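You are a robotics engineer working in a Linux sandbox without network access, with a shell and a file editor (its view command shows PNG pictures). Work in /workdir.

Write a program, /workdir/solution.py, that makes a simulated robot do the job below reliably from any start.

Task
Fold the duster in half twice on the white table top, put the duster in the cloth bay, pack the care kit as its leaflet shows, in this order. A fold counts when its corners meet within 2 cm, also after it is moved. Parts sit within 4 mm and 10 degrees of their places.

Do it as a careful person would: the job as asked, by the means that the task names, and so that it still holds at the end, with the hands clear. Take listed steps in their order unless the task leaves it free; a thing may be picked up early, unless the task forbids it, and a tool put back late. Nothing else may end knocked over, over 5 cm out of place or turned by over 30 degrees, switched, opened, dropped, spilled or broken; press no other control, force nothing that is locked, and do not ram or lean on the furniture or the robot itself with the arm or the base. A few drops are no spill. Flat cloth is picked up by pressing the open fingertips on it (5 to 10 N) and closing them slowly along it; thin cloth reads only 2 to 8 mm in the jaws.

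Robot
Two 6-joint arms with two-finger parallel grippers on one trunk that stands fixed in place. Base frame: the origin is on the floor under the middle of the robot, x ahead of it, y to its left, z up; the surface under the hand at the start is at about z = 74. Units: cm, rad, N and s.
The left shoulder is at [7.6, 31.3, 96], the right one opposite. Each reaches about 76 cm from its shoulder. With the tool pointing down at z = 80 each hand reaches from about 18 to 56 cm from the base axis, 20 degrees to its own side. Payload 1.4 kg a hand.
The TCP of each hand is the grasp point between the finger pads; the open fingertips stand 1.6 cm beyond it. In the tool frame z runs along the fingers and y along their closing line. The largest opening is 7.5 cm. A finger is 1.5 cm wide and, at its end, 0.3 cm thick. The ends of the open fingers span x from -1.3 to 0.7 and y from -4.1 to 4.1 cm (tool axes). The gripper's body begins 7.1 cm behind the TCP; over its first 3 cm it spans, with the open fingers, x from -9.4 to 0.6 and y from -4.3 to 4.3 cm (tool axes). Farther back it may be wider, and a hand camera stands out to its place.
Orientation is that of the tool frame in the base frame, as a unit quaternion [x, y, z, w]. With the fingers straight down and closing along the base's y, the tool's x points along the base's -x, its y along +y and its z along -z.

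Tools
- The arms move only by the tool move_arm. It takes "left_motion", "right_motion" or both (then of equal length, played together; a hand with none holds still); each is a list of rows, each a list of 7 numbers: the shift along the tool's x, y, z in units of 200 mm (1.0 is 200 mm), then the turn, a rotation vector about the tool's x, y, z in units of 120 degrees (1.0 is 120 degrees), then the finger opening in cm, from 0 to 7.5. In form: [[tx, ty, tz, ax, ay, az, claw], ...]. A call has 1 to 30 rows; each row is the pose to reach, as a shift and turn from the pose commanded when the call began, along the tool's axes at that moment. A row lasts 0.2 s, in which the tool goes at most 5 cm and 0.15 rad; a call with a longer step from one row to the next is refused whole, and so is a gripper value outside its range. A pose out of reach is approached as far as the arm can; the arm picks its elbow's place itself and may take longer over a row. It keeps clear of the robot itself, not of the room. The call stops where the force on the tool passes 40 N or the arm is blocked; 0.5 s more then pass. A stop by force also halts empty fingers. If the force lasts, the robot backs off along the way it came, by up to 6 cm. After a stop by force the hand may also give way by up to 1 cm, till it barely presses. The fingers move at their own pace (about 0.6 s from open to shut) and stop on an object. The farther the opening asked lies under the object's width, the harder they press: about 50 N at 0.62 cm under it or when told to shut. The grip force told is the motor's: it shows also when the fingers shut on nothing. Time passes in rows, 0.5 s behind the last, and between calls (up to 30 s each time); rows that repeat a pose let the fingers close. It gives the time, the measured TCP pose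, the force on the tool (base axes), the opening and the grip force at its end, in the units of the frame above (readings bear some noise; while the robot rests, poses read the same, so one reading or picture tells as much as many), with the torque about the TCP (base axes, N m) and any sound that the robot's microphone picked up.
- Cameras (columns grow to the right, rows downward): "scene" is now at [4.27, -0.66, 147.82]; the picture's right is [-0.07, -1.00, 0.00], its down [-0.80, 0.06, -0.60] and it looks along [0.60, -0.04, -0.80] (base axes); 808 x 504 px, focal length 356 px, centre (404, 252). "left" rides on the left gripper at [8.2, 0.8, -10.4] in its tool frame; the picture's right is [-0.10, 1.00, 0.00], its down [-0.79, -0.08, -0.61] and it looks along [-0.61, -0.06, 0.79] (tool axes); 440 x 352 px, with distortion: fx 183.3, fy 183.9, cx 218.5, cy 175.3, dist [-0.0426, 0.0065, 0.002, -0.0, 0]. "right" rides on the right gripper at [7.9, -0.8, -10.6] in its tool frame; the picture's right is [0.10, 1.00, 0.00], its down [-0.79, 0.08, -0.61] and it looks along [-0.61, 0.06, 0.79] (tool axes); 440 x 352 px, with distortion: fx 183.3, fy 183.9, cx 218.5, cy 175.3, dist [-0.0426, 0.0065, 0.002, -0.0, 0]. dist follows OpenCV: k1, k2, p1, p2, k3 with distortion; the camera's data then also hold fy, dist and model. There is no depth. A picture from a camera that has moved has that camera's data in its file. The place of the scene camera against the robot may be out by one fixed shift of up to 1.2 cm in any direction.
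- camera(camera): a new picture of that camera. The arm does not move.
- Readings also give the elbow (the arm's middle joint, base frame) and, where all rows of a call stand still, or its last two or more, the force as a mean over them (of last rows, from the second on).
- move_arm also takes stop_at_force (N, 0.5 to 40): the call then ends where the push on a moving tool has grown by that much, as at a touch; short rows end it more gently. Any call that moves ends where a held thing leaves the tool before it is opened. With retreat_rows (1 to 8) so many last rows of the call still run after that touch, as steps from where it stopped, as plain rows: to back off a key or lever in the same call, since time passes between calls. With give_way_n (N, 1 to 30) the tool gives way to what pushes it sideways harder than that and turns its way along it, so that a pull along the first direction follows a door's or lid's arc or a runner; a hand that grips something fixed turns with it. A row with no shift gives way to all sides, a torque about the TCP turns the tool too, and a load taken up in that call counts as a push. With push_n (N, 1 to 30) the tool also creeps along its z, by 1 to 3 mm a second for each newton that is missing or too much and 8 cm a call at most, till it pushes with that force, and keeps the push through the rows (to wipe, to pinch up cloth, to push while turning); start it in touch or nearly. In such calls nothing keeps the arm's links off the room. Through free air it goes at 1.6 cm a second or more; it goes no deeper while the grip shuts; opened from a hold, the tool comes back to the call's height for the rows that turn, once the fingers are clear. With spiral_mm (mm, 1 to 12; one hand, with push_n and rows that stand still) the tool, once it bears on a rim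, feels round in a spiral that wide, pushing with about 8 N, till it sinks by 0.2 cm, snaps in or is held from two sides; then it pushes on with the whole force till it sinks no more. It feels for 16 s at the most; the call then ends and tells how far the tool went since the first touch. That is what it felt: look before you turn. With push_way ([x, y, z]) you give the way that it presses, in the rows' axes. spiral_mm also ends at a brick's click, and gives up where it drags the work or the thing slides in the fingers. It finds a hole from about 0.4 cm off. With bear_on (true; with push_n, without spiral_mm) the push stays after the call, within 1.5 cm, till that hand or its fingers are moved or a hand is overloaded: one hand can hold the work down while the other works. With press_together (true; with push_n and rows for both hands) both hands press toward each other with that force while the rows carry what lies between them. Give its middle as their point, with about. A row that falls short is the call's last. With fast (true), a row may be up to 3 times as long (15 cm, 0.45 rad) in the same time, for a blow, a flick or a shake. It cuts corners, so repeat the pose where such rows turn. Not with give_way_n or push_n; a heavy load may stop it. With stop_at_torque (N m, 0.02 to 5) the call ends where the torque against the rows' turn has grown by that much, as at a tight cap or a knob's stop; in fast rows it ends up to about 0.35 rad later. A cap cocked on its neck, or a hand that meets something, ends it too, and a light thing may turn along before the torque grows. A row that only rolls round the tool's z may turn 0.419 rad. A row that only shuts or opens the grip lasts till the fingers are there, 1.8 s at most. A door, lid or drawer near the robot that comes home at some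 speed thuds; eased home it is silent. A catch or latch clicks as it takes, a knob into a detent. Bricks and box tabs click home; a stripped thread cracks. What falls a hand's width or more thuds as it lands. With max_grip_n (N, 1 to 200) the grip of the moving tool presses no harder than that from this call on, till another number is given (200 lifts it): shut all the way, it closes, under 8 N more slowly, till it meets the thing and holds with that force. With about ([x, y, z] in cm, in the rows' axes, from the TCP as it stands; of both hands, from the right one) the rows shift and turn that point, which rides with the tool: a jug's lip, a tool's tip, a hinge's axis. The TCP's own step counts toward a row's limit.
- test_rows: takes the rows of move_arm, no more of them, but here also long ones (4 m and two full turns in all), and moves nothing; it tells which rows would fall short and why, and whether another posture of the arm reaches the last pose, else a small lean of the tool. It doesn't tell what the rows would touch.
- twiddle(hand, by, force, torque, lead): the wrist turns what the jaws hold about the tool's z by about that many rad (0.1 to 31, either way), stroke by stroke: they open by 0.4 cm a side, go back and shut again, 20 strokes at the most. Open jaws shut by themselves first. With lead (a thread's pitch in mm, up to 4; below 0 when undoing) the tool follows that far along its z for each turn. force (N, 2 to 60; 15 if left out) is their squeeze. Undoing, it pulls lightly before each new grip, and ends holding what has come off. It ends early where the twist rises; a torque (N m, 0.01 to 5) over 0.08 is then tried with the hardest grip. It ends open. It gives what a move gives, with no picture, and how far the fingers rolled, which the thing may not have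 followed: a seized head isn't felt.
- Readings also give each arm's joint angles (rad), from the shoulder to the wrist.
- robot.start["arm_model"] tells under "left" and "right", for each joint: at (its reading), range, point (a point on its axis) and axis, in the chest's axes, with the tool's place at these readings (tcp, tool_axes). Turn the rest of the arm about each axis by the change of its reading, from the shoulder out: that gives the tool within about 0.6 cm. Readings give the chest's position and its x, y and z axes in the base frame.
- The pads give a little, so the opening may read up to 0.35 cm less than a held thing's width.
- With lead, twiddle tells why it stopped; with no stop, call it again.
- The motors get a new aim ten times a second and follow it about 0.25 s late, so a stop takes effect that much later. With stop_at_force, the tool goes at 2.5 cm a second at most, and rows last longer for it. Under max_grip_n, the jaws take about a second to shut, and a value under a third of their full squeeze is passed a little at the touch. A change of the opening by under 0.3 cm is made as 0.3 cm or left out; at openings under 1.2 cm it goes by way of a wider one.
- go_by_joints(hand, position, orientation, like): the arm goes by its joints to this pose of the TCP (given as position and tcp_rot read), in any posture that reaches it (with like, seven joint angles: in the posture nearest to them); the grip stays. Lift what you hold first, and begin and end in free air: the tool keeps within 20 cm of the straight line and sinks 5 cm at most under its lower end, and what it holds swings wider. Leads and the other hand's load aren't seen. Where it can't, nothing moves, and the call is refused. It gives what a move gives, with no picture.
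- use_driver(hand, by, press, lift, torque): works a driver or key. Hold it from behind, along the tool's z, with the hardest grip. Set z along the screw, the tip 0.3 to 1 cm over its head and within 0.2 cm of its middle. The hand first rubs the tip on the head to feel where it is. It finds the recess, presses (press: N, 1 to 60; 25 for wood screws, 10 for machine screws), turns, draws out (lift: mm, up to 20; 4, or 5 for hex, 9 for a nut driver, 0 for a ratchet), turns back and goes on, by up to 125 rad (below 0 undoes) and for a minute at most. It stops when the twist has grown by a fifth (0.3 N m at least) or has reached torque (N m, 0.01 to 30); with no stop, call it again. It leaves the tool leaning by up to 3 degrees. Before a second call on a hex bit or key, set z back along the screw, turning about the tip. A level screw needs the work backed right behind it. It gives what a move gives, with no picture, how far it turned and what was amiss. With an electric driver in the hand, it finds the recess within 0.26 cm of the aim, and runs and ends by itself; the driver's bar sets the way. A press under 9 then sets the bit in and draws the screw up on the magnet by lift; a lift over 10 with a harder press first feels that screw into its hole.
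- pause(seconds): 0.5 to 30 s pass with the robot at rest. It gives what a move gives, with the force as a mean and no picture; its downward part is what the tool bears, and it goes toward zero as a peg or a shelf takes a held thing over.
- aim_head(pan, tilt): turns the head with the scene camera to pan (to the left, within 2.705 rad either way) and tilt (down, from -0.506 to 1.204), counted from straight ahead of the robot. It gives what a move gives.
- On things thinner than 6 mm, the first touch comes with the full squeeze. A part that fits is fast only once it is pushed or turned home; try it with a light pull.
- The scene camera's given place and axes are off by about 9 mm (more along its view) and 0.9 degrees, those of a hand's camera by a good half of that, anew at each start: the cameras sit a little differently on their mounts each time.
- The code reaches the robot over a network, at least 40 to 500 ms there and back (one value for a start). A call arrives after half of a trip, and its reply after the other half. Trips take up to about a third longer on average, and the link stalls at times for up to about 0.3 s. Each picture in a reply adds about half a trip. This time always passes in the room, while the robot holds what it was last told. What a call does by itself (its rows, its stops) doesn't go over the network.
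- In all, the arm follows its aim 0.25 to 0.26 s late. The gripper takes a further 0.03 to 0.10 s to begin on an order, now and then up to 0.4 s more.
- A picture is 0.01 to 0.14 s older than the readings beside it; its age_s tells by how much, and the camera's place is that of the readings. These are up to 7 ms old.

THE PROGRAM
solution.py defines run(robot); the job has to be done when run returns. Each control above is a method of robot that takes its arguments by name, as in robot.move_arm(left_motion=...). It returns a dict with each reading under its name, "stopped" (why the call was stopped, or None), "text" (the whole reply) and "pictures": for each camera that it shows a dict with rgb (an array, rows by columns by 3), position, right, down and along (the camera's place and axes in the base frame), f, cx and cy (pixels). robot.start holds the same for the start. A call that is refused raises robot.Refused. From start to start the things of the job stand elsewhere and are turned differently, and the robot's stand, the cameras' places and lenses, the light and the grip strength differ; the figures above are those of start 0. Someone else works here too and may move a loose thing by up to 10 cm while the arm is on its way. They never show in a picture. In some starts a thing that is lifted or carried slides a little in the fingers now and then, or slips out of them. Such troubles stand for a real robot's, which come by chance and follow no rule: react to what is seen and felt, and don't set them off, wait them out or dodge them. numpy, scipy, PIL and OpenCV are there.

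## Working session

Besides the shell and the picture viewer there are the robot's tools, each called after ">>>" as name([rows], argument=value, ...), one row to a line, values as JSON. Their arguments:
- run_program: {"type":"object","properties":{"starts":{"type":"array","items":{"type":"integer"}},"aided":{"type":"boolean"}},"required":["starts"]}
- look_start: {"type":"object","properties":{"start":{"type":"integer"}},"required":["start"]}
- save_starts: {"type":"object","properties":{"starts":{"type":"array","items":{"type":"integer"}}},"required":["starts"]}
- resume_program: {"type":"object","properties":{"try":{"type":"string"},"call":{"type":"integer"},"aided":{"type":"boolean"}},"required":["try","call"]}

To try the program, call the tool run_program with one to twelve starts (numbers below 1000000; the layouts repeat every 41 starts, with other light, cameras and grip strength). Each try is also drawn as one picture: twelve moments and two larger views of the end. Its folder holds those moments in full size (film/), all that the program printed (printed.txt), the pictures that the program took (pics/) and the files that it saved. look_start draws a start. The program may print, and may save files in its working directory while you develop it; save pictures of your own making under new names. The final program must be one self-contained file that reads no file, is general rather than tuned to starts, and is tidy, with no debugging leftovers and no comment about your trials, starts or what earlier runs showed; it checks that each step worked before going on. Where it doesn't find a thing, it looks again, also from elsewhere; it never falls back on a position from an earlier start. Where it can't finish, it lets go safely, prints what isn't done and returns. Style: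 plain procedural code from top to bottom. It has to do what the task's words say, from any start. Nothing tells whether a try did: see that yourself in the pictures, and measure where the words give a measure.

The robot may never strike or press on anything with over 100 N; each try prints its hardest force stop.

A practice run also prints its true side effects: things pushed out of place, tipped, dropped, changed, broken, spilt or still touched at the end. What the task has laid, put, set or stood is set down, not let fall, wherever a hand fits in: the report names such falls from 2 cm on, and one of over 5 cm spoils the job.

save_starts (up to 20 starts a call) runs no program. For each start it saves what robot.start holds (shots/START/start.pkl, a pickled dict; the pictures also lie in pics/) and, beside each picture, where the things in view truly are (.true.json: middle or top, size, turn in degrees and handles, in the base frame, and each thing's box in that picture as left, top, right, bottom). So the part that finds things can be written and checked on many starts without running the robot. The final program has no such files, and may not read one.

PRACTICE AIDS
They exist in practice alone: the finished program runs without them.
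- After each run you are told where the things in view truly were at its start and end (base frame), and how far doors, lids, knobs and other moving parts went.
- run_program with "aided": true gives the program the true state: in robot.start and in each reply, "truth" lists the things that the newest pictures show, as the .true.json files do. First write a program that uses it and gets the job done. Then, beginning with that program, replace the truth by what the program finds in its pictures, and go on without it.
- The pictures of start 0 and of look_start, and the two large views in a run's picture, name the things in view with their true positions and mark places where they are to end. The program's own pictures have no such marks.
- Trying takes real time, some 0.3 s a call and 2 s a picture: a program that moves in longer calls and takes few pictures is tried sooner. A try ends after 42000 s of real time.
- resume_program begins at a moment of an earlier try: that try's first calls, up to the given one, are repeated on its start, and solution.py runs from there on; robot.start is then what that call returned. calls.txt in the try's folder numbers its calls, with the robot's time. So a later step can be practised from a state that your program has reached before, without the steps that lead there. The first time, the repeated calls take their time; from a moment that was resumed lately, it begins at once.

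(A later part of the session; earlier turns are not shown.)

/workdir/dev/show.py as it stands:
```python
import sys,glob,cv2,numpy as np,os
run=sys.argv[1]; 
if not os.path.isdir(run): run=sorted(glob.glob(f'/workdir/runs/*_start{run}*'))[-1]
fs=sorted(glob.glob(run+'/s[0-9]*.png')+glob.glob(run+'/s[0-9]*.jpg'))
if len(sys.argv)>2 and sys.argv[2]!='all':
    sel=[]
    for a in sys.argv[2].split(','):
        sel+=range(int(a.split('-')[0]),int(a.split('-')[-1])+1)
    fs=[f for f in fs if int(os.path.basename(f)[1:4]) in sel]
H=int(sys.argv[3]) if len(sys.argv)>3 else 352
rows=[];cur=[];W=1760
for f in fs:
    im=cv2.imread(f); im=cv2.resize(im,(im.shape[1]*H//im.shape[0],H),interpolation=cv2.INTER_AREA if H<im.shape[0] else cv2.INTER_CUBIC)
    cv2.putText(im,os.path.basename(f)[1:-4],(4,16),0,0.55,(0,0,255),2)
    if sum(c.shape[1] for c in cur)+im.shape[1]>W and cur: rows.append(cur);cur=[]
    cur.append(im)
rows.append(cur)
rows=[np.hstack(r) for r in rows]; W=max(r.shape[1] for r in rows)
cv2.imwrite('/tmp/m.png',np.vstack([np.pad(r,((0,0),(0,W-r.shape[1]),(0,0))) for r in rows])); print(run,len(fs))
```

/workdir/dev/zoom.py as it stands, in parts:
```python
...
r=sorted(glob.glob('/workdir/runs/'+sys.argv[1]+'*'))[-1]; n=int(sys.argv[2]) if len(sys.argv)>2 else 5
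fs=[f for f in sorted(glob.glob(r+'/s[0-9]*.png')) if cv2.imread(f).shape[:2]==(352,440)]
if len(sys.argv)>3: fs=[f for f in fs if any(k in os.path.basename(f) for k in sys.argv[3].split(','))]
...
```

```bash
cd /workdir; cut -c1-230 runs/019_start0/log.txt | head -190
```

```text
  47.7 calibrated
  47.7 labels [[0.   0.   0.   1.31]
 [0.   0.   1.41 0.  ]
 [0.   3.43 0.   0.  ]
 [3.83 0.   0.   0.28]]
  47.7 caddy 0.8588111983718408 [ 43.4  -34.38  74.  ] table [56.47 -1.73] {'black': -9.15, 'brown': -5.45, 'yellow': 5.45, 'white': 9.15}
  47.7 search pot 9 0.80 0.80 [26.67 37.81 76.9 ]
  47.7 search tin 9 0.74 0.74 [58.59 35.12 76.3 ]
  47.7 search bottle 9 0.58 0.58 [46.44 33.79 79.6 ]
  47.7 search cork 9 0.79 0.79 [39.6  33.28 77.75]
  47.7 search black 9 0.81 0.81 [41.05 17.06 77.  ]
  47.7 search brown 9 0.77 0.77 [29.29 11.8  77.  ]
  47.7 search yellow 9 0.81 0.81 [50.31 24.29 77.  ]
  47.7 search white 9 0.50 0.50 [59.97 14.88 77.  ]
  47.7 ((array([45.93, -2.48, 75.5 ]), array([[ 0.86, -0.52,  0.  ],
       [ 0.52,  0.86,  0.  ],
       [ 0.  ,  0.  ,  1.  ]])), array([5.97, 6.75, 2.  ]), False)
  55.5 shift left pot pitch 0 cost 0.08 [26.67 37.81 76.9 ] [29.97 -7.23 76.9 ]
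  58.6 look pot 0.46 [-0.08  0.17 -0.  ] [26.5, 37.8, 76.9]
  62.3 look pot 0.39 [ 0.05  0.03 -0.  ] [26.5, 37.8, 76.9]
  64.8 gripped left p [26.35 37.96 79.12] aim [26.22 38.01 78.99] F [0.8, 0.0, 1.5] T [-0.02, -0.01, 0.02] gap 3.08 49.9 None
  64.8 look pot 0.32 [-0.05 -0.03 -0.  ] [26.5, 37.8, 76.9]
  70.5 in hand [0.5  0.55 0.55 0.24 0.34] [-0.25 -0.01  2.25] [-0.13 -0.01  0.08] [ 0.   -0.66  0.  ] 0
  72.6 stood left p [29.96 -7.07 79.31] aim [29.85 -7.01 78.85] F [-1.6, 1.5, 1.3] T [0.01, 0.01, -0.02] gap 3.08 49.6 None
  81.4 insert pot pitch 0 cost 0.53 [30.09 -7.3  76.9 ] -15.109413880361963
  86.9 look pot 0.45 [-0.4  -0.07  0.  ] [29.7, -7.7, 76.9]
  89.6 look pot 0.36 [-0.02  0.02 -0.  ] [29.7, -7.7, 76.9]
  92.1 gripped right p [29.44 -7.66 79.08] aim [29.37 -7.67 78.96] F [1.3, 0.8, 0.2] T [0.02, 0.02, -0.01] gap 3.08 50.3 None
  92.1 look pot 0.29 [ 0.06  0.01 -0.  ] [29.7, -7.7, 76.9]
  96.1 in hand [0.47 0.5  0.51 0.29 0.31] [-0.37  0.05  2.2 ] [-0.07 -0.01  0.02] [ 0.   -0.59 -0.02] 0
  96.1 servo pot [ 0.21 -0.05 -0.65] [ 0.08 -0.45  0.  ] caddy [-0.01 -0.04 -0.04] true [-0.2  0.   2.1] 0
  97.6 in hand [0.46 0.5  0.5  0.34 0.36] [-0.37  0.05  2.2 ] [-0.06 -0.01  0.01] [ 0.   -0.55 -0.02] 0
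  97.6 servo pot [-0.14  0.09 -0.17] [0.21 0.05 0.03] caddy [ 0.01 -0.05 -0.05] true [ 0.2 -0.1  1.6] 0
  99.1 in hand [0.41 0.46 0.46 0.31 0.39] [-0.37  0.05  2.2 ] [-0.06 -0.01  0.01] [ 0.   -0.55 -0.01] 0
  99.1 servo pot [-0.17  0.02  0.02] [0.01 0.27 0.04] caddy [ 0.02  0.   -0.03] true [ 0.2 -0.1  1.5] 1
 100.7 in hand [0.4  0.44 0.44 0.3  0.25] [-0.37  0.05  2.2 ] [-0.07 -0.01  0.02] [ 0.   -0.62 -0.01] 0
 100.7 servo pot [ 0.12 -0.09  0.18] [-0.05 -0.12  0.  ] caddy [-0.   -0.02 -0.06] true [-0.1  0.1  1.3] 0
 104.0 down 1.76 right p [ 34.45 -41.21  81.17] aim [ 34.33 -41.14  80.93] F [0.3, 1.0, 0.3] T [0.03, 0.03, 0.01] gap 3.08 49.7 None
 105.8 home -0.06 right p [ 34.46 -41.19  79.34] aim [ 34.33 -41.14  78.77] F [0.0, 0.0, 3.0] T [0.01, 0.03, -0.01] gap 3.08 50.1 None
 108.8 packed pot
 109.9 shift left tin pitch 20 cost 0.63 [58.59 35.12 76.3 ] [29.97 -7.23 76.3 ]
 114.7 look tin 0.71 [0.24 0.08 0.  ] [58.2, 34.9, 76.3]
 117.4 look tin 0.43 [ 0.37 -0.12  0.  ] [58.2, 34.9, 76.3]
 122.7 gripped left p [58.65 35.26 78.15] aim [58.58 35.16 78.21] F [-0.1, 0.7, -0.3] T [0.05, 0.01, 0.0] gap 5.73 49.7 None
 122.7 look tin 0.44 [-0.11 -0.2   0.  ] [58.2, 34.8, 76.3]
 127.5 in hand [0.57 0.58 0.62 0.32 0.44] [ 0.03 -0.08  1.94] [-0.01 -0.01  0.02] [ 0.   -1.58 -0.2 ] 0
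 129.6 stood left p [29.54 -6.53 77.86] aim [29.69 -6.65 77.84] F [0.3, 0.3, -1.0] T [0.03, 0.04, 0.02] gap 5.73 49.6 None
 138.6 insert tin pitch 0 cost 0.98 [29.8 -7.1 76.3] -0.10941388036159064
 142.1 look tin 0.64 [-0.87  0.61  0.  ] [28.9, -6.8, 76.3]
 145.8 look tin 0.58 [-0.08  0.05  0.  ] [28.9, -6.8, 76.3]
 149.2 gripped right p [28.74 -6.71 78.67] aim [28.66 -6.66 78.65] F [-0.3, -0.6, 0.1] T [-0.01, 0.0, -0.02] gap 5.77 50.3 None
 149.2 look tin 0.32 [-0.07 -0.24  0.  ] [28.9, -6.8, 76.3]
 152.7 in hand [0.26 0.33 0.22 0.3  0.31] [-0.04 -0.    2.38] [-0.18  0.01 -0.05] [-0.    0.76  0.08] 1
 152.7 servo tin [-0.21 -0.   -0.54] [ 0.09 -1.    0.1 ] caddy [-0.04  0.01 -0.04] true [0.3 0.  2. ] 0
 154.2 in hand [0.32 0.33 0.33 0.23 0.25] [-0.22  0.    2.34] [-0.06  0.    0.06] [-0.   -0.44  0.06] 0
 154.2 servo tin [ 0.06 -0.04  0.16] [ 0.2  -0.41 -0.01] caddy [-0.   -0.02 -0.  ] true [0.  0.  1.3] 1
 156.4 down 1.71 right p [ 34.49 -34.38  80.72] aim [ 34.43 -34.36  80.59] F [0.2, 0.3, -0.7] T [0.0, 0.02, -0.01] gap 5.77 49.9 None
 158.2 home -0.03 right p [ 34.5  -34.42  78.98] aim [ 34.43 -34.36  78.48] F [-0.1, -0.2, 2.9] T [0.03, 0.07, -0.03] gap 5.77 49.9 None
 161.0 packed tin
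 162.2 shift left bottle pitch 0 cost 0.08 [46.44 33.79 79.6 ] [29.97 -7.23 79.6 ]
 165.5 look bottle 0.57 [ 0.03 -0.01  0.  ] [46.2, 33.6, 79.6]
 168.6 look bottle 0.38 [ 0.05  0.12 -0.  ] [46.2, 33.6, 79.6]
 171.2 gripped left p [46.21 33.74 80.05] aim [46.09 33.8  79.71] F [3.0, 0.5, 0.5] T [-0.05, -0.02, 0.0] gap 4.13 50.0 None
 171.2 look bottle 0.34 [ 0.04 -0.13 -0.  ] [46.2, 33.5, 79.6]
 175.8 in hand [0.44 0.38 0.32 0.36 0.38] [-0.37 -0.05  0.42] [ 0.06  0.01 -0.12] [ 0.   -0.72 -0.03] 0
 177.9 stood left p [29.91 -6.96 79.97] aim [29.81 -6.89 79.72] F [-0.4, -0.8, 2.3] T [0.03, -0.06, -0.01] gap 4.13 50.1 None
 186.8 insert bottle pitch 0 cost 0.22 [30.07 -7.3  79.6 ] -45.10941388036428
 189.7 look bottle 0.56 [-0.45  0.08  0.  ] [29.5, -7.5, 79.6]
 193.8 look bottle 0.34 [-0.06  0.11  0.  ] [29.5, -7.5, 79.6]
 198.6 gripped right p [29.44 -7.31 80.31] aim [29.38 -7.16 80.29] F [0.8, -0.2, -0.4] T [0.02, 0.04, 0.03] gap 4.13 49.1 None
 198.6 look bottle 0.32 [ 0.03 -0.    0.  ] [29.5, -7.5, 79.6]
 203.6 in hand [0.36 0.42 0.38 0.38 0.27] [-0.24  0.01  0.7 ] [ 0.11  0.   -0.12] [-0.   -0.98  0.02] 0
 203.6 servo bottle [ 0.03  0.16 -0.6 ] [ 0.5   0.26 -0.57] caddy [ 0.01  0.01 -0.08] true [-0.1 -0.1  2.1] 1
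 205.1 in hand [0.37 0.43 0.39 0.37 0.35] [-0.24  0.01  0.7 ] [ 0.11  0.   -0.12] [-0.   -0.99  0.02] 0
 205.1 servo bottle [-0.05  0.04  0.03] [ 0.1  -0.08  0.26] caddy [ 0.03  0.08 -0.07] true [0.  0.  1.4] 0
 207.4 down 1.56 right p [ 34.6  -27.42  82.21] aim [ 34.56 -27.24  82.15] F [0.0, -0.1, -1.2] T [0.02, 0.01, -0.03] gap 4.13 50.1 None
 209.2 home -0.06 right p [ 34.61 -27.43  80.59] aim [ 34.56 -27.24  80.19] F [-0.2, -1.5, 2.2] T [-0.01, 0.03, -0.01] gap 4.13 49.7 None
 212.6 packed bottle
 213.8 shift left cork pitch 0 cost 0.21 [39.6  33.28 77.75] [29.97 -7.23 77.75]
 216.8 look cork 0.74 [ 0.04 -0.02 -0.  ] [39.4, 33.2, 77.7]
 220.7 look cork 0.66 [-0.01 -0.01 -0.  ] [39.4, 33.2, 77.7]
 223.1 gripped left p [39.39 33.04 79.85] aim [39.36 32.89 79.73] F [-0.1, -0.3, 0.5] T [0.0, 0.03, -0.03] gap 5.62 49.4 None
 223.1 look cork 0.55 [ 0.04 -0.02 -0.  ] [39.4, 33.1, 77.8]
 229.1 in hand [0.79 0.81 0.81 0.39 0.39] [-0.36 -0.04  2.12] [-0.02 -0.    0.02] [ 0.   -0.79 -0.68] 0
 231.2 stood left p [29.93 -6.93 79.93] aim [29.82 -6.9  79.57] F [0.6, -0.9, 2.0] T [0.05, -0.05, 0.01] gap 5.62 49.9 None
 239.8 insert cork pitch 0 cost 0.49 [30.09 -7.26 77.75] -90.10941388036673
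 243.9 look cork 0.76 [-0.39  0.06 -0.  ] [29.6, -7.6, 77.7]
 247.8 look cork 0.63 [-0.08  0.   -0.  ] [29.6, -7.6, 77.7]
 250.7 gripped right p [29.34 -7.47 79.87] aim [29.26 -7.33 79.76] F [0.3, -0.6, 0.6] T [0.0, 0.03, 0.02] gap 2.61 50.1 None
 250.7 look cork 0.49 [ 0.21 -0.26 -0.  ] [29.7, -7.6, 77.8]
 256.9 in hand [0.74 0.73 0.73 0.51 0.53] [-0.42 -0.25  2.09] [ 0.06  0.   -0.03] [-0.    0.31 -0.16] 0
 256.9 servo cork [-0.01  0.01 -0.83] [ 0.44  0.55 -0.07] caddy [ 0.07 -0.04 -0.08] true [ 0.23 -0.    2.25] 1
 258.4 in hand [0.73 0.72 0.69 0.59 0.58] [-0.42 -0.25  2.09] [ 0.06 -0.01 -0.02] [-0.    0.31 -0.  ] 0
 258.4 servo cork [ 0.02 -0.04  0.2 ] [-0.01 -0.28  0.17] caddy [ 0.05 -0.06 -0.06] true [ 0.23 -0.    1.25] 0
 260.7 down 2.42 right p [ 28.81 -34.04  82.64] aim [ 28.66 -33.9   81.46] F [-2.2, -1.5, 13.2] T [-0.29, -0.03, -0.04] gap 2.61 49.9 None
 277.7 spiral 2.46 right p [ 28.52 -34.19  82.67] aim [ 28.52 -34.19  82.67] F [0.4, -0.6, 5.7] T [-0.15, -0.13, -0.01] gap 2.61 50.5 None
 277.7 ['chest position: [0.01, 0.01, 96.01]', 'chest axes: [[1.0, 0.0, 0.0001], [0.0, 1.0, -0.0001], [-0.0001, 0.0001, 1.0]]', 'head pan, tilt: [0.0, 1.031]']
 278.7 in hand [0.69 0.68 0.68 0.48 0.44] [-0.42 -0.25  2.09] [ 0.05  0.   -0.04] [-0.   -0.28 -0.12] 0
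 278.7 servo cork [ 1.57  0.15 -1.28] [-0.82 -0.49 -0.26] caddy [ 0.03  0.08 -0.08] true [-1.37 -0.1   2.75] 1
 280.1 in hand [0.73 0.73 0.73 0.59 0.49] [-0.42 -0.25  2.09] [ 0.06 -0.01 -0.05] [-0.   -0.18 -0.05] 0
 280.1 servo cork [ 0.09  0.17 -0.33] [ 0.14  0.03 -0.41] caddy [ 0.09  0.09 -0.07] true [ 0.13 -0.2   1.75] 1
 281.6 in hand [0.73 0.72 0.71 0.58 0.52] [-0.42 -0.25  2.09] [ 0.07 -0.   -0.04] [-0.   -0.05 -0.12] 0
 281.6 servo cork [-0.11  0.04  0.03] [ 0.08 -0.06  0.06] caddy [ 0.08  0.09 -0.08] true [ 0.33 -0.    1.45] 1
 283.1 in hand [0.73 0.72 0.61 0.58 0.53] [-0.42 -0.25  2.09] [ 0.07 -0.01 -0.03] [-0.   -0.    0.06] 0
 283.1 servo cork [-0.1   0.04  0.02] [ 0.01 -0.09  0.06] caddy [ 0.08  0.08 -0.08] true [ 0.33 -0.    1.45] 0
 286.3 down 2.49 right p [ 28.85 -33.97  82.66] aim [ 28.61 -33.63  81.42] F [-1.6, -0.4, 10.1] T [-0.03, 0.01, -0.02] gap 2.61 49.9 None
 303.3 spiral 2.44 right p [ 28.54 -34.07  82.61] aim [ 28.54 -34.07  82.61] F [1.1, -0.4, 6.7] T [-0.18, -0.13, 0.0] gap 2.61 49.6 None
 303.3 ['chest position: [-0.0, 0.01, 96.01]', 'chest axes: [[1.0, 0.0, 0.0001], [0.0, 1.0, -0.0001], [-0.0001, 0.0001, 1.0]]', 'head pan, tilt: [0.0, 1.031]']
 304.4 in hand [0.7  0.7  0.68 0.51 0.47] [-0.42 -0.25  2.09] [ 0.04  0.01 -0.08] [-0.   -0.71 -0.29] 0
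 304.4 servo cork [ 1.92 -0.15 -1.19] [-0.64  0.05  0.04] caddy [ 0.05  0.1  -0.07] true [-1.67  0.2   2.55] 1
 305.9 in hand [0.74 0.73 0.72 0.53 0.49] [-0.42 -0.25  2.09] [ 0.06 -0.   -0.07] [-0.   -0.41 -0.16] 0
 305.9 servo cork [-0.09  0.13 -0.29] [ 0.45  0.17 -0.04] caddy [ 0.08  0.1  -0.08] true [ 0.33 -0.1   1.75] 1
 307.3 in hand [0.73 0.72 0.72 0.56 0.55] [-0.42 -0.25  2.09] [ 0.06 -0.01 -0.07] [-0.   -0.41 -0.06] 0
 307.3 servo cork [-0.22  0.06 -0.11] [ 0.51  0.18 -0.1 ] caddy [ 0.08  0.07 -0.05] true [ 0.43 -0.1   1.55] 1
 308.8 in hand [0.72 0.72 0.69 0.58 0.58] [-0.42 -0.25  2.09] [ 0.05 -0.   -0.06] [-0.   -0.53 -0.19] 0
 308.8 servo cork [ 0.05 -0.08  0.1 ] [ 0.02  0.1  -0.24] caddy [ 0.08 -0.02 -0.06] true [0.23 0.1  1.35] 1
 312.2 down 2.47 right p [ 28.93 -34.11  82.66] aim [ 28.5  -33.75  81.44] F [-1.7, 0.1, 9.2] T [0.01, 0.04, 0.0] gap 2.61 49.9 None
 329.2 spiral 2.40 right p [ 28.64 -34.    82.59] aim [ 28.64 -34.    82.59] F [-0.6, -1.6, 11.3] T [0.09, -0.13, 0.01] gap 2.61 49.6 None
 329.2 ['chest position: [-0.0, 0.01, 96.01]', 'chest axes: [[1.0, 0.0, 0.0002], [0.0, 1.0, -0.0001], [-0.0002, 0.0001, 1.0]]', 'head pan, tilt: [0.0, 1.031]']
 333.3 packed cork
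 334.5 shift left black pitch 0 cost 0.09 [41.05 17.06 77.  ] [29.97 -7.23 77.  ]
 339.2 look black 0.84 [ 0.09  0.05 -0.  ] [40.8, 16.8, 77.0]
 341.9 look black 0.83 [ 0.01  0.07 -0.  ] [40.8, 16.8, 77.0]
 344.2 gripped left p [40.77 17.23 79.52] aim [40.71 17.31 79.37] F [0.6, -0.6, 1.4] T [0.02, 0.01, 0.04] gap 1.79 50.0 None
 344.2 look black 0.66 [ 0.   -0.11 -0.  ] [40.8, 16.7, 77.0]
 347.3 in hand [0.71 0.7  0.72 0.4  0.41] [-0.44 -0.02  2.56] [-0.04 -0.01  0.04] [ 0.   -1.09 -0.06] 0
 349.3 stood left p [29.79 -6.9  79.55] aim [29.74 -6.84 79.25] F [-1.8, 1.6, 0.5] T [-0.02, -0.03, -0.01] gap 1.79 49.8 None
 357.7 insert black pitch 0 cost 0.27 [30.03 -7.3  77.  ] -0.10941388036159064
 363.3 look black 0.63 [-0.35  0.14 -0.  ] [29.6, -7.6, 77.0]
 367.0 look black 0.38 [ 0.02  0.04 -0.  ] [29.6, -7.6, 77.0]
 369.4 gripped right p [29.33 -7.38 79.57] aim [29.14 -7.08 79.47] F [0.4, 0.2, -0.1] T [0.0, 0.03, 0.02] gap 1.83 50.0 None
 369.4 look black 0.38 [ 0.02 -0.    0.  ] [29.6, -7.6, 77.0]
 373.8 in hand [0.23 0.22 0.22 0.17 0.2 ] [-0.45  0.05  2.56] [0.   0.   0.16] [ 0.   -0.52  0.08] 0
 373.8 servo black [-0.37  0.16 -1.33] [ 0.72  0.46 -0.28] caddy [-0.02 -0.1  -0.07] true [ 0.23 -0.15  2.8 ] 1
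 375.3 in hand [0.18 0.18 0.18 0.18 0.16] [-0.45  0.05  2.56] [0.09 0.01 0.15] [-0.    1.62  0.13] 0
 375.3 servo black [-0.05 -0.01  0.12] [ 0.24 -0.4  -0.41] caddy [-0.12 -0.2  -0.01] true [-0.27  0.05  1.3 ] 1
 377.6 down 2.36 right p [ 28.01 -43.64  82.24] aim [ 27.64 -43.33  80.67] F [0.0, 1.2, 7.9] T [0.0, -0.04, 0.06] gap 1.79 49.4 None
 385.6    PLAY stopped in row 3 (right hand): it sank and bears again, or is held from two sides; the commanded pose is now the measured one []
 385.6 spiral 0.04 right p [ 27.99 -43.64  79.91] aim [ 27.99 -43.64  79.91] F [0.4, 0.6, -0.3] T [-0.01, 0.02, 0.02] gap 1.79 50.0 stopped in row 3 (right hand): it sank and bears again, or is held from two sides; the commanded p
 385.6 ['chest axes: [[1.0, 0.0, 0.0], [0.0, 1.0, 0.0], [0.0, 0.0, 1.0]]', 'head pan, tilt: [0.0, 1.031]', 'stopped in row 3 (right hand): it sank and bears again, or is held from two sides; the commanded pose is now the measured 
 388.2 packed black
 388.2 insert brown pitch 5 cost 0.69 [29.29 11.8  77.  ] -90.1094154112682
 393.8 look brown 0.34 [-0.16  0.45  0.  ] [29.1, 11.7, 77.0]
 397.4 look brown 0.19 [-0.07 -0.04  0.  ] [29.1, 11.7, 77.0]
 405.1 search brown 1 0.47 0.47 [29.37 11.85 77.  ]
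 405.1 insert brown pitch 5 cost 0.71 [29.37 11.85 77.  ] -90.1094154112682
 412.3 look brown 0.30 [-0.28  0.41 -0.  ] [29.1, 11.7, 77.0]
 419.8 search brown 1 0.43 0.12 [29.38 11.86 77.  ]
 419.8 insert brown pitch 5 cost 0.70 [29.38 11.86 77.  ] -90.1094154112682
 426.7 look brown 0.39 [-0.3   0.37 -0.  ] [29.1, 11.7, 77.0]
 430.4 look brown 0.21 [-0.31 -0.27 -0.  ] [29.1, 11.7, 77.0]
 438.1 search brown 1 0.41 0.18 [29.36 11.85 77.  ]
 438.1 insert brown pitch 5 cost 0.71 [29.36 11.85 77.  ] -90.1094154112682
 445.4 look brown 0.34 [-0.28  0.44 -0.  ] [29.1, 11.7, 77.0]
 449.1 look brown 0.15 [-0.11 -0.19 -0.  ] [29.1, 11.7, 77.0]
 456.8 search brown 1 0.46 0.46 [29.38 11.85 77.  ]
 456.8 insert brown pitch 5 cost 0.71 [29.38 11.85 77.  ] -90.1094154112682
 463.8 look brown 0.36 [-0.28  0.39 -0.  ] [29.1, 11.7, 77.0]
 467.4 look brown 0.21 [-0.34 -0.48 -0.  ] [29.1, 11.7, 77.0]
 475.1 search brown 1 0.43 0.13 [29.39 11.85 77.  ]
 475.1 insert brown pitch 5 cost 0.68 [29.39 11.85 77.  ] -90.1094154112682
 482.3 look brown 0.19 [-0.43  0.1  -0.  ] [29.1, 11.7, 77.0]
 490.1 search brown 1 0.45 0.14 [29.38 11.86 77.  ]
 490.1 insert brown pitch 5 cost 0.71 [29.38 11.86 77.  ] -90.1094154112682
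 497.1 look brown 0.32 [-0.28  0.41 -0.  ] [29.1, 11.7, 77.0]
 500.9 look brown 0.10 [-0.03 -0.04 -0.  ] [29.1, 11.7, 77.0]
 508.6 search brown 1 0.42 0.13 [29.39 11.86 77.  ]
 508.6 insert brown pitch 5 cost 0.69 [29.39 11.86 77.  ] -90.1094154112682
 515.7 look brown 0.34 [-0.3   0.39 -0.  ] [29.1, 11.7, 77.0]
 519.4 look brown 0.11 [-0.02 -0.03 -0.  ] [29.1, 11.7, 77.0]
 527.1 search brown 1 0.54 0.54 [29.37 11.85 77.  ]
 527.1 FAILED the part 'brown' is not in its pocket
 528.8 snap 65 scene  ([[39.5, -3.5, 74.1], [48.4, -9.6, 74.1], [40.3, -5.3, 78.1], [39.2, 10.0, 74.1]], 0.23, 79.7)
```

```bash
cd /workdir; ls runs/019_start0 | grep -E "cork|black|brown" | tr '\n' ' '; python dev/show.py runs/019_start0 26-30,42-48 352
```

```text
s027_cork_look.png s028_cork_look.png s029_cork_look.png s030_cork_look.png s031_cork_look.png s032_cork_look.png s033_cork_servo.png s034_cork_servo.png s035_cork_servo.png s036_cork_servo.png s037_cork_servo.png s038_cork_servo.png s039_cork_servo.png s040_cork_servo.png s041_cork_servo.png s042_cork_servo.png s043_black_look.png s044_black_look.png s045_black_look.png s046_black_look.png s047_black_look.png s048_black_look.png s049_black_servo.png s050_black_servo.png s051_brown_look.png s052_brown_look.png s053_brown_look.png s054_brown_look.png s055_brown_look.png s056_brown_look.png s057_brown_look.png s058_brown_look.png s059_brown_look.png s060_brown_look.png s061_brown_look.png s062_brown_look.png s063_brown_look.png s064_brown_look.png runs/019_start0 12
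```

View /tmp/m.png

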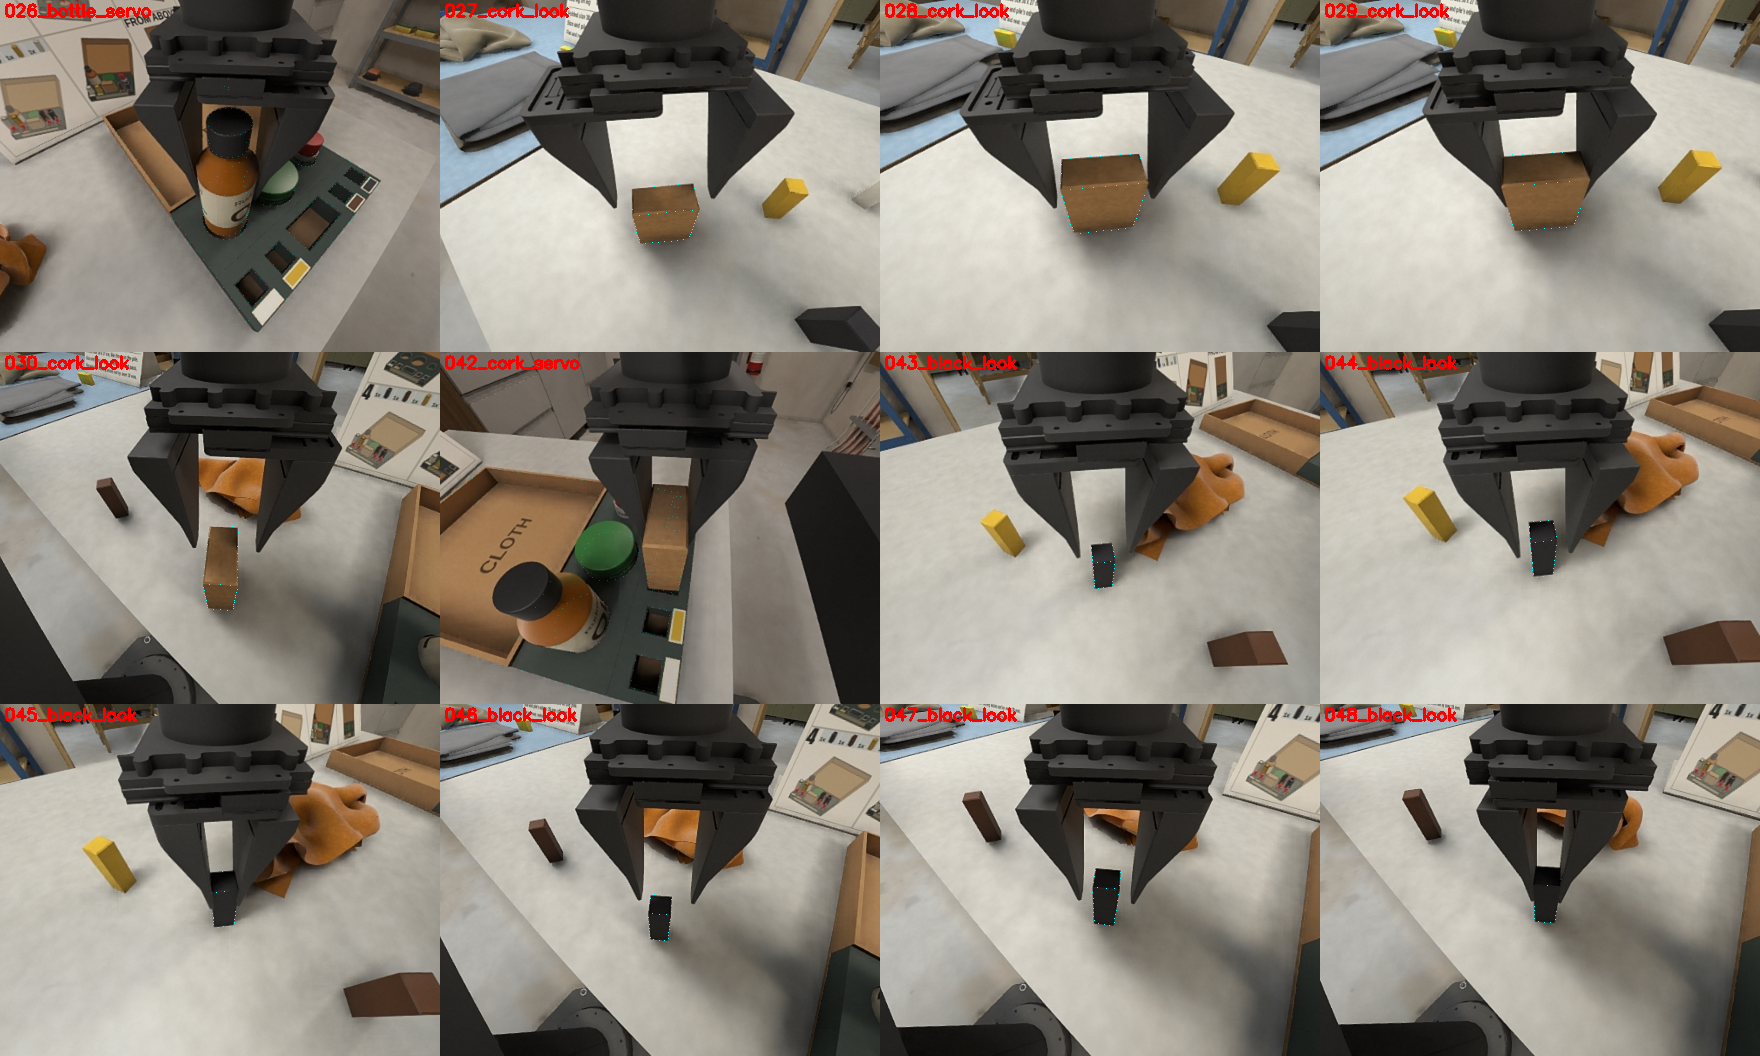

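```bash
cd /workdir; cat > dev/crop.py <<'E'
import sys,glob,cv2,numpy as np,os
run=sys.argv[1]; sel=[]
for a in sys.argv[2].split(','): sel+=range(int(a.split('-')[0]),int(a.split('-')[-1])+1)
ims=[]
for f in sorted(glob.glob(run+'/s[0-9]*.png')):
    if int(os.path.basename(f)[1:4]) in sel:
        im=cv2.imread(f); k=im.shape[0]/352
        im=cv2.resize(im[int(100*k):int(290*k),int(150*k):int(295*k)],(290,380),interpolation=cv2.INTER_CUBIC)
        cv2.putText(im,os.path.basename(f)[1:-4],(4,16),0,0.55,(0,0,255),2); ims.append(im)
n=min(6,len(ims)); ims+=[0*ims[0]]*(-len(ims)%n)
cv2.imwrite('/tmp/m.png',np.vstack([np.hstack(ims[i:i+n]) for i in range(0,len(ims),n)]))
E
python dev/crop.py runs/019_start0 31-34,49-53,15-16,19; cut -c1-200 runs/019_start22/log.txt | grep -v -E "^ *[0-9.]+ (search|in hand|\['chest)" | sed -n '60,175p'
```

```text
 207.6 stood left p [29.71 -7.9  80.05] aim [29.56 -7.86 79.73] F [-0.1, 0.3, -0.2] T [0.02, 0.05, 0.02] gap 2.62 50.1 None
 216.4 insert cork pitch 20 cost 0.64 [30.15 -8.04 77.75] -0.15885123971592563
 221.5 look cork 0.72 [-0.46  0.2  -0.  ] [29.4, -8.1, 77.7]
 225.7 look cork 0.16 [ 0.08  0.08 -0.  ] [29.4, -8.1, 77.7]
 232.0 insert cork pitch 0 cost 0.65 [29.75 -8.02 77.75] -90.15885058846303
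 239.8 look cork 0.65 [-0.07  0.13 -0.  ] [29.4, -8.1, 77.7]
 242.7 look cork 0.55 [ 0.01 -0.05 -0.  ] [29.4, -8.1, 77.7]
 247.2 gripped right p [29.9  -8.11 80.07] aim [29.88 -8.07 80.  ] F [-0.1, 0.1, 1.0] T [-0.05, 0.05, 0.0] gap 2.62 49.8 None
 247.2 look cork 0.51 [0.42 0.04 0.  ] [29.5, -8.1, 77.8]
 258.0 servo cork [-0.1  -0.03 -0.76] [0.12 0.49 0.15] caddy [ 0.13  0.07 -0.1 ] true [ 0.43 -0.    2.15] 1
 259.4 servo cork [ 0.14 -0.16  0.09] [-0.09 -0.34 -0.02] caddy [ 0.09  0.02 -0.11] true [0.23 0.1  1.35] 1
 261.0 servo cork [0.01 0.02 0.1 ] [-0.23 -0.23  0.06] caddy [ 0.13 -0.02 -0.1 ] true [ 0.33 -0.1   1.25] 1
 263.3 down 2.61 right p [ 29.04 -39.54  83.  ] aim [ 28.81 -39.44  81.86] F [0.3, -0.2, 10.9] T [-0.18, 0.05, -0.02] gap 2.62 49.6 None
 280.3 spiral 2.65 right p [ 29.28 -39.05  83.05] aim [ 29.28 -39.05  83.05] F [-2.4, 0.0, 7.1] T [0.04, 0.02, -0.01] gap 2.62 49.8 None
 281.3 servo cork [-0.16 -0.31 -1.39] [-0.09 -0.61 -0.16] caddy [ 0.14  0.09 -0.09] true [0.53 0.3  2.85] 1
 282.8 servo cork [-0.41  0.1  -0.4 ] [ 0.54  0.6  -0.27] caddy [ 0.13 -0.02 -0.08] true [ 0.83 -0.2   1.85] 2
 284.3 servo cork [0.1  0.03 0.09] [-0.14  0.13  0.25] caddy [ 0.09 -0.03 -0.08] true [ 0.23 -0.1   1.35] 1
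 285.9 servo cork [0.13 0.01 0.11] [-0.18  0.07  0.19] caddy [ 0.12  0.1  -0.05] true [ 0.23 -0.1   1.35] 1
 289.2 down 2.52 right p [ 29.03 -39.23  83.  ] aim [ 28.7  -39.13  81.83] F [-0.9, 0.3, 7.7] T [-0.04, -0.06, -0.03] gap 2.62 50.3 None
 306.2 spiral 2.46 right p [ 28.87 -38.83  82.94] aim [ 28.87 -38.83  82.94] F [-1.5, -1.6, 5.8] T [0.0, -0.05, -0.04] gap 2.62 50.0 None
 307.2 servo cork [ 0.9  -0.79 -1.37] [ 0.15 -1.11  0.17] caddy [ 0.15  0.22 -0.1 ] true [-0.67  0.7   2.75] 2
 308.7 servo cork [-0.42 -0.39 -0.36] [-0.1   0.97 -0.47] caddy [ 0.13 -0.02 -0.1 ] true [0.73 0.3  1.85] 2
 310.2 servo cork [-0.17 -0.07 -0.07] [-0.22  0.17 -0.18] caddy [ 0.12 -0.03 -0.08] true [ 0.43 -0.    1.55] 1
 311.7 servo cork [-0.07  0.02  0.02] [-0.24  0.02  0.25] caddy [ 0.08 -0.01 -0.1 ] true [ 0.33 -0.1   1.45] 1
 314.0 down 2.57 right p [ 29.08 -39.37  83.  ] aim [ 28.42 -39.63  81.55] F [-1.2, -1.9, 10.1] T [0.01, -0.01, -0.01] gap 2.62 49.6 None
 331.0 spiral 2.59 right p [ 29.16 -38.73  83.02] aim [ 29.16 -38.73  83.02] F [-2.2, 0.3, 8.0] T [0.07, -0.09, -0.03] gap 2.62 49.9 None
 334.6 packed cork
 335.8 shift left black pitch 0 cost 0.12 [49.25 20.8  77.  ] [30.   -8.01 77.  ]
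 339.6 look black 0.80 [-0.22  0.07 -0.  ] [48.6, 20.5, 77.0]
 343.4 look black 0.60 [ 0.11 -0.02  0.  ] [48.6, 20.5, 77.0]
 347.9 gripped left p [48.92 20.79 79.7 ] aim [48.85 20.74 79.52] F [1.1, 0.0, 1.0] T [0.01, -0.02, -0.02] gap 1.82 49.8 None
 347.9 look black 0.56 [ 0.05 -0.08  0.  ] [48.6, 20.5, 77.0]
 353.4 stood left p [29.72 -8.   79.74] aim [29.91 -7.78 79.36] F [-1.4, 2.8, 0.4] T [-0.03, -0.02, 0.0] gap 1.82 50.2 None
 362.2 insert black pitch 0 cost 0.28 [29.81 -8.24 77.  ] -0.1588505884628439
 367.5 look black 0.38 [-0.09  0.12 -0.  ] [29.4, -8.4, 77.0]
 370.2 look black 0.26 [0.04 0.02 0.  ] [29.4, -8.4, 77.0]
 376.7 insert black pitch 0 cost 0.26 [29.83 -8.34 77.  ] -0.1588505884628439
 382.4 look black 0.49 [-0.13  0.17 -0.  ] [29.4, -8.4, 77.0]
 386.1 look black 0.25 [0.07 0.06 0.  ] [29.4, -8.4, 77.0]
 392.6 insert black pitch 0 cost 0.26 [29.82 -8.33 77.  ] -0.1588505884628439
 398.3 look black 0.63 [-0.09  0.21 -0.  ] [29.4, -8.4, 77.0]
 402.0 look black 0.24 [-0.09 -0.07 -0.  ] [29.4, -8.4, 77.0]
 408.5 insert black pitch 0 cost 0.25 [29.82 -8.33 77.  ] -0.1588505884628439
 414.2 look black 0.55 [-0.18  0.1  -0.  ] [29.4, -8.4, 77.0]
 417.9 look black 0.34 [0.08 0.14 0.  ] [29.4, -8.4, 77.0]
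 420.4 gripped right p [29.51 -8.36 79.59] aim [29.25 -8.35 79.32] F [0.0, -0.7, 0.9] T [0.0, 0.01, -0.03] gap 1.82 50.2 None
 420.4 look black 0.27 [0.04 0.05 0.  ] [29.4, -8.4, 77.0]
 425.0 servo black [-0.47 -0.15 -1.21] [ 0.77  0.69 -0.98] caddy [-0.03 -0.24 -0.03] true [0.23 0.05 2.7 ] 1
 426.5 servo black [0.07 0.02 0.  ] [ 0.35  0.09 -0.02] caddy [-0.04 -0.2  -0.15] true [-0.37 -0.15  1.4 ] 1
 428.8 down 2.60 right p [ 28.05 -48.78  82.5 ] aim [ 27.7  -48.77  80.83] F [-1.0, 0.1, 9.5] T [0.11, 0.03, 0.01] gap 1.82 49.6 None
 445.8 spiral 2.59 right p [ 28.18 -49.04  82.48] aim [ 28.18 -49.04  82.48] F [1.4, 2.5, 9.4] T [0.0, 0.04, -0.03] gap 1.82 50.1 None
 446.8 servo black [-0.11  0.55 -0.91] [-0.85 -1.17  0.3 ] caddy [-0.05 -0.29  0.08] true [-0.27 -0.65  2.5 ] 1
 448.4 servo black [-0.02  0.47 -0.38] [0.2  0.23 0.23] caddy [ 0.04 -0.1  -0.04] true [-0.27 -0.55  1.8 ] 1
 449.9 servo black [ 0.01  0.01 -0.06] [0.32 0.27 0.12] caddy [ 0.01 -0.04 -0.1 ] true [-0.27 -0.15  1.5 ] 1
 452.2 down 1.89 right p [ 28.35 -48.57  81.81] aim [ 27.97 -48.23  81.27] F [0.6, -0.3, 0.8] T [0.04, 0.0, 0.0] gap 1.82 49.9 None
 454.0 home -0.00 right p [ 28.36 -48.62  79.92] aim [ 27.97 -48.23  78.98] F [0.1, 0.9, 5.2] T [0.07, 0.04, -0.05] gap 1.82 50.3 None
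 457.0 packed black
 458.2 shift left brown pitch 0 cost 0.18 [35.3  37.67 77.  ] [30.   -8.01 77.  ]
 460.9 look brown 0.39 [ 0.1   0.19 -0.  ] [34.9, 37.5, 77.0]
 463.7 look brown 0.27 [-0.04  0.21  0.  ] [34.9, 37.5, 77.0]
 470.2 shift left brown pitch 0 cost 0.19 [35.15 37.45 77.  ] [30.   -8.01 77.  ]
 472.8 look brown 0.32 [ 0.24  0.38 -0.  ] [34.9, 37.5, 77.0]
 476.6 look brown 0.39 [-0.34 -0.27 -0.  ] [34.9, 37.5, 77.0]
 481.1 gripped left p [34.92 37.3  79.73] aim [34.8  37.19 79.89] F [1.7, -0.3, -0.4] T [-0.03, 0.0, 0.03] gap 1.82 49.8 None
 481.1 look brown 0.23 [0.28 0.38 0.  ] [34.9, 37.5, 77.0]
 489.7 stood left p [29.64 -7.5  79.67] aim [29.75 -7.68 79.26] F [1.4, -3.6, 1.8] T [0.06, 0.07, -0.01] gap 1.82 50.0 None
 498.5 insert brown pitch 5 cost 0.63 [29.88 -7.8  77.  ] -90.15885010587243
 503.9 look brown 0.55 [ 0.03 -0.25 -0.  ] [29.5, -8.4, 77.0]
 506.6 look brown 0.25 [-0.03 -0.03 -0.  ] [29.5, -8.4, 77.0]
 512.9 insert brown pitch 5 cost 0.63 [29.87 -8.32 77.  ] -90.15885010587243
 518.7 look brown 0.60 [-0.11  0.18 -0.  ] [29.5, -8.4, 77.0]
 522.4 look brown 0.20 [-0.21 -0.15 -0.  ] [29.5, -8.4, 77.0]
 528.7 insert brown pitch 5 cost 0.63 [29.86 -8.31 77.  ] -90.15885010587243
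 534.5 look brown 0.72 [-0.09  0.16 -0.  ] [29.5, -8.4, 77.0]
 538.2 look brown 0.30 [-0.36 -0.22 -0.  ] [29.5, -8.4, 77.0]
 542.7 gripped right p [29.2  -8.76 79.72] aim [28.99 -8.35 79.63] F [-0.1, -1.1, 0.3] T [0.02, 0.0, -0.02] gap 1.82 49.7 None
 542.7 look brown 0.17 [ 0.55  0.13 -0.  ] [29.5, -8.5, 77.0]
 549.0 servo brown [-0.31  0.12 -1.36] [-0.44  1.22  0.05] caddy [ 0.08 -0.07 -0.27] true [ 0.13 -0.65  2.4 ] 1
 550.6 servo brown [0.1  0.1  0.16] [ 0.07 -0.42  0.45] caddy [ 0.16  0.06 -0.06] true [-0.37 -0.65  1.  ] 1
 552.1 servo brown [0.12 0.08 0.3 ] [ 0.14 -0.12 -0.07] caddy [ 0.16  0.06 -0.01] true [-0.37 -0.55  1.  ] 1
 553.7 servo brown [ 0.07 -0.07 -0.12] [ 0.1  -0.55  0.37] caddy [ 0.2   0.07 -0.06] true [-0.27 -0.55  1.2 ] 1
 557.0 down 2.92 right p [ 28.68 -44.75  82.6 ] aim [ 28.29 -44.21  81.12] F [-0.8, 0.8, 11.0] T [-0.13, 0.16, -0.01] gap 1.82 50.2 None
 574.0 spiral 2.86 right p [ 28.76 -44.48  82.55] aim [ 28.76 -44.48  82.55] F [-1.3, -0.4, 5.3] T [-0.14, 0.09, 0.02] gap 1.82 50.0 None
 575.0 servo brown [ 0.33 -0.65 -1.32] [ 0.55 -0.26 -0.7 ] caddy [0.19 0.18 0.02] true [-0.57  0.15  2.6 ] 1
 576.5 servo brown [-0.44 -0.24 -0.45] [ 0.38  0.65 -0.61] caddy [ 0.17 -0.05 -0.  ] true [ 0.23 -0.25  1.7 ] 1
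 578.0 servo brown [-0.26  0.01 -0.03] [-0.45  0.4   0.17] caddy [ 0.13 -0.09 -0.05] true [ 0.03 -0.45  1.3 ] 0
 579.5 servo brown [-0.21 -0.1  -0.15] [-0.61  0.33 -0.04] caddy [ 0.1  -0.25 -0.3 ] true [-0.07 -0.45  1.2 ] 0
 582.8 down 2.92 right p [ 28.45 -44.56  82.6 ] aim [ 27.66 -44.79  80.77] F [-0.7, 0.1, 12.8] T [0.03, 0.2, -0.02] gap 1.82 50.4 None
 599.8 spiral 2.83 right p [ 28.49 -44.17  82.52] aim [ 28.49 -44.17  82.52] F [-2.5, -1.8, 7.2] T [-0.12, 0.02, 0.0] gap 1.82 49.9 None
 600.8 servo brown [ 1.05 -1.1  -1.37] [ 0.22 -1.19  0.65] caddy [ 0.2   0.14 -0.08] true [-1.37  0.65  2.6 ] 2
 602.3 servo brown [-0.34 -0.36 -0.29] [ 0.78  0.56 -0.26] caddy [ 0.18 -0.04  0.03] true [ 0.13 -0.15  1.6 ] 1
 603.8 servo brown [-0.13 -0.09 -0.03] [-0.24  0.37 -0.06] caddy [ 0.13 -0.04 -0.01] true [-0.07 -0.35  1.3 ] 0
 605.3 servo brown [-0.12 -0.05  0.01] [-0.14  0.26 -0.11] caddy [ 0.12 -0.07  0.  ] true [-0.07 -0.45  1.3 ] 0
 608.6 down 2.67 right p [ 28.55 -44.75  82.58] aim [ 27.96 -44.92  81.02] F [-1.1, 0.4, 10.0] T [-0.16, -0.02, 0.01] gap 1.82 49.7 None
 625.6 spiral 2.66 right p [ 28.43 -44.42  82.57] aim [ 28.43 -44.42  82.57] F [0.4, -1.7, 6.7] T [-0.19, 0.05, 0.0] gap 1.82 50.1 None
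 629.3 packed brown
 629.3 insert yellow pitch 5 cost 1.41 [29.84 10.32 77.  ] -90.15885010587243
 636.3 look yellow 0.61 [-0.05  0.24 -0.  ] [29.5, 10.2, 77.0]
 638.0 look yellow 0.42 [-0.08 -0.03 -0.  ] [29.5, 10.2, 77.0]
 642.3 gripped right p [29.26  9.95 79.14] aim [29.18  9.96 78.76] F [-0.4, -0.3, -0.5] T [0.0, -0.01, 0.01] gap 1.82 50.2 None
 642.3 look yellow 0.36 [0.06 0.1  0.  ] [29.5, 10.2, 77.0]
 648.9 servo yellow [ 0.02 -0.27 -1.  ] [-0.46  0.88 -0.26] caddy [ 0.12 -0.06 -0.13] true [-0.07  0.55  2.6 ] 1
 650.4 servo yellow [-0.1  -0.1  -0.02] [ 0.01 -0.16  0.25] caddy [ 0.16  0.02 -0.14] true [0.03 0.35 1.6 ] 0
 651.9 servo yellow [ 0.02 -0.16 -0.07] [-0.28 -0.33  0.26] caddy [ 0.16 -0.11 -0.23] true [-0.07  0.35  1.5 ] 0
 653.4 servo yellow [0.   0.1  0.29] [ 0.26  0.2  -0.34] caddy [ 0.08 -0.04 -0.06] true [-0.07  0.15  1.4 ] 1
 656.8 down 1.60 right p [ 28.66 -33.33  81.16] aim [ 28.42 -33.54  80.77] F [0.4, 0.1, 0.1] T [0.02, 0.01, -0.04] gap 1.82 49.8 None
 658.6 home -0.25 right p [ 28.69 -33.34  79.32] aim [ 28.42 -33.54  78.77] F [-0.3, -0.6, 2.6] T [0.02, 0.02, 0.02] gap 1.82 50.8 None
 661.2 packed yellow
 662.4 shift left white pitch 30 cost 0.69 [62.51 18.05 77.  ] [30.   -8.01 77.  ]
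 667.5 look white 0.60 [ 0.29 -0.05  0.  ] [62.1, 17.8, 77.0]
 670.1 look white 0.60 [ 0.52 -0.52  0.  ] [62.1, 17.8, 77.0]
 673.8 gripped left p [62.75 18.   79.5 ] aim [62.71 17.94 79.42] F [-0.8, 1.2, -0.1] T [0.0, 0.0, -0.02] gap 1.82 49.7 None
 673.8 look white 0.60 [-0.5   0.32  0.  ] [62.1, 17.8, 77.0]
 679.8 stood left p [30.02 -7.95 79.5 ] aim [29.98 -7.78 79.22] F [0.9, -0.5, 0.2] T [0.01, 0.01, 0.01] gap 1.82 49.6 None
 688.4 insert white pitch 15 cost 0.77 [30.02 -8.2  77.  ] -0.15885106790517878
 695.5 look white 0.68 [-0.2   0.45  0.  ] [29.5, -8.0, 77.0]
```

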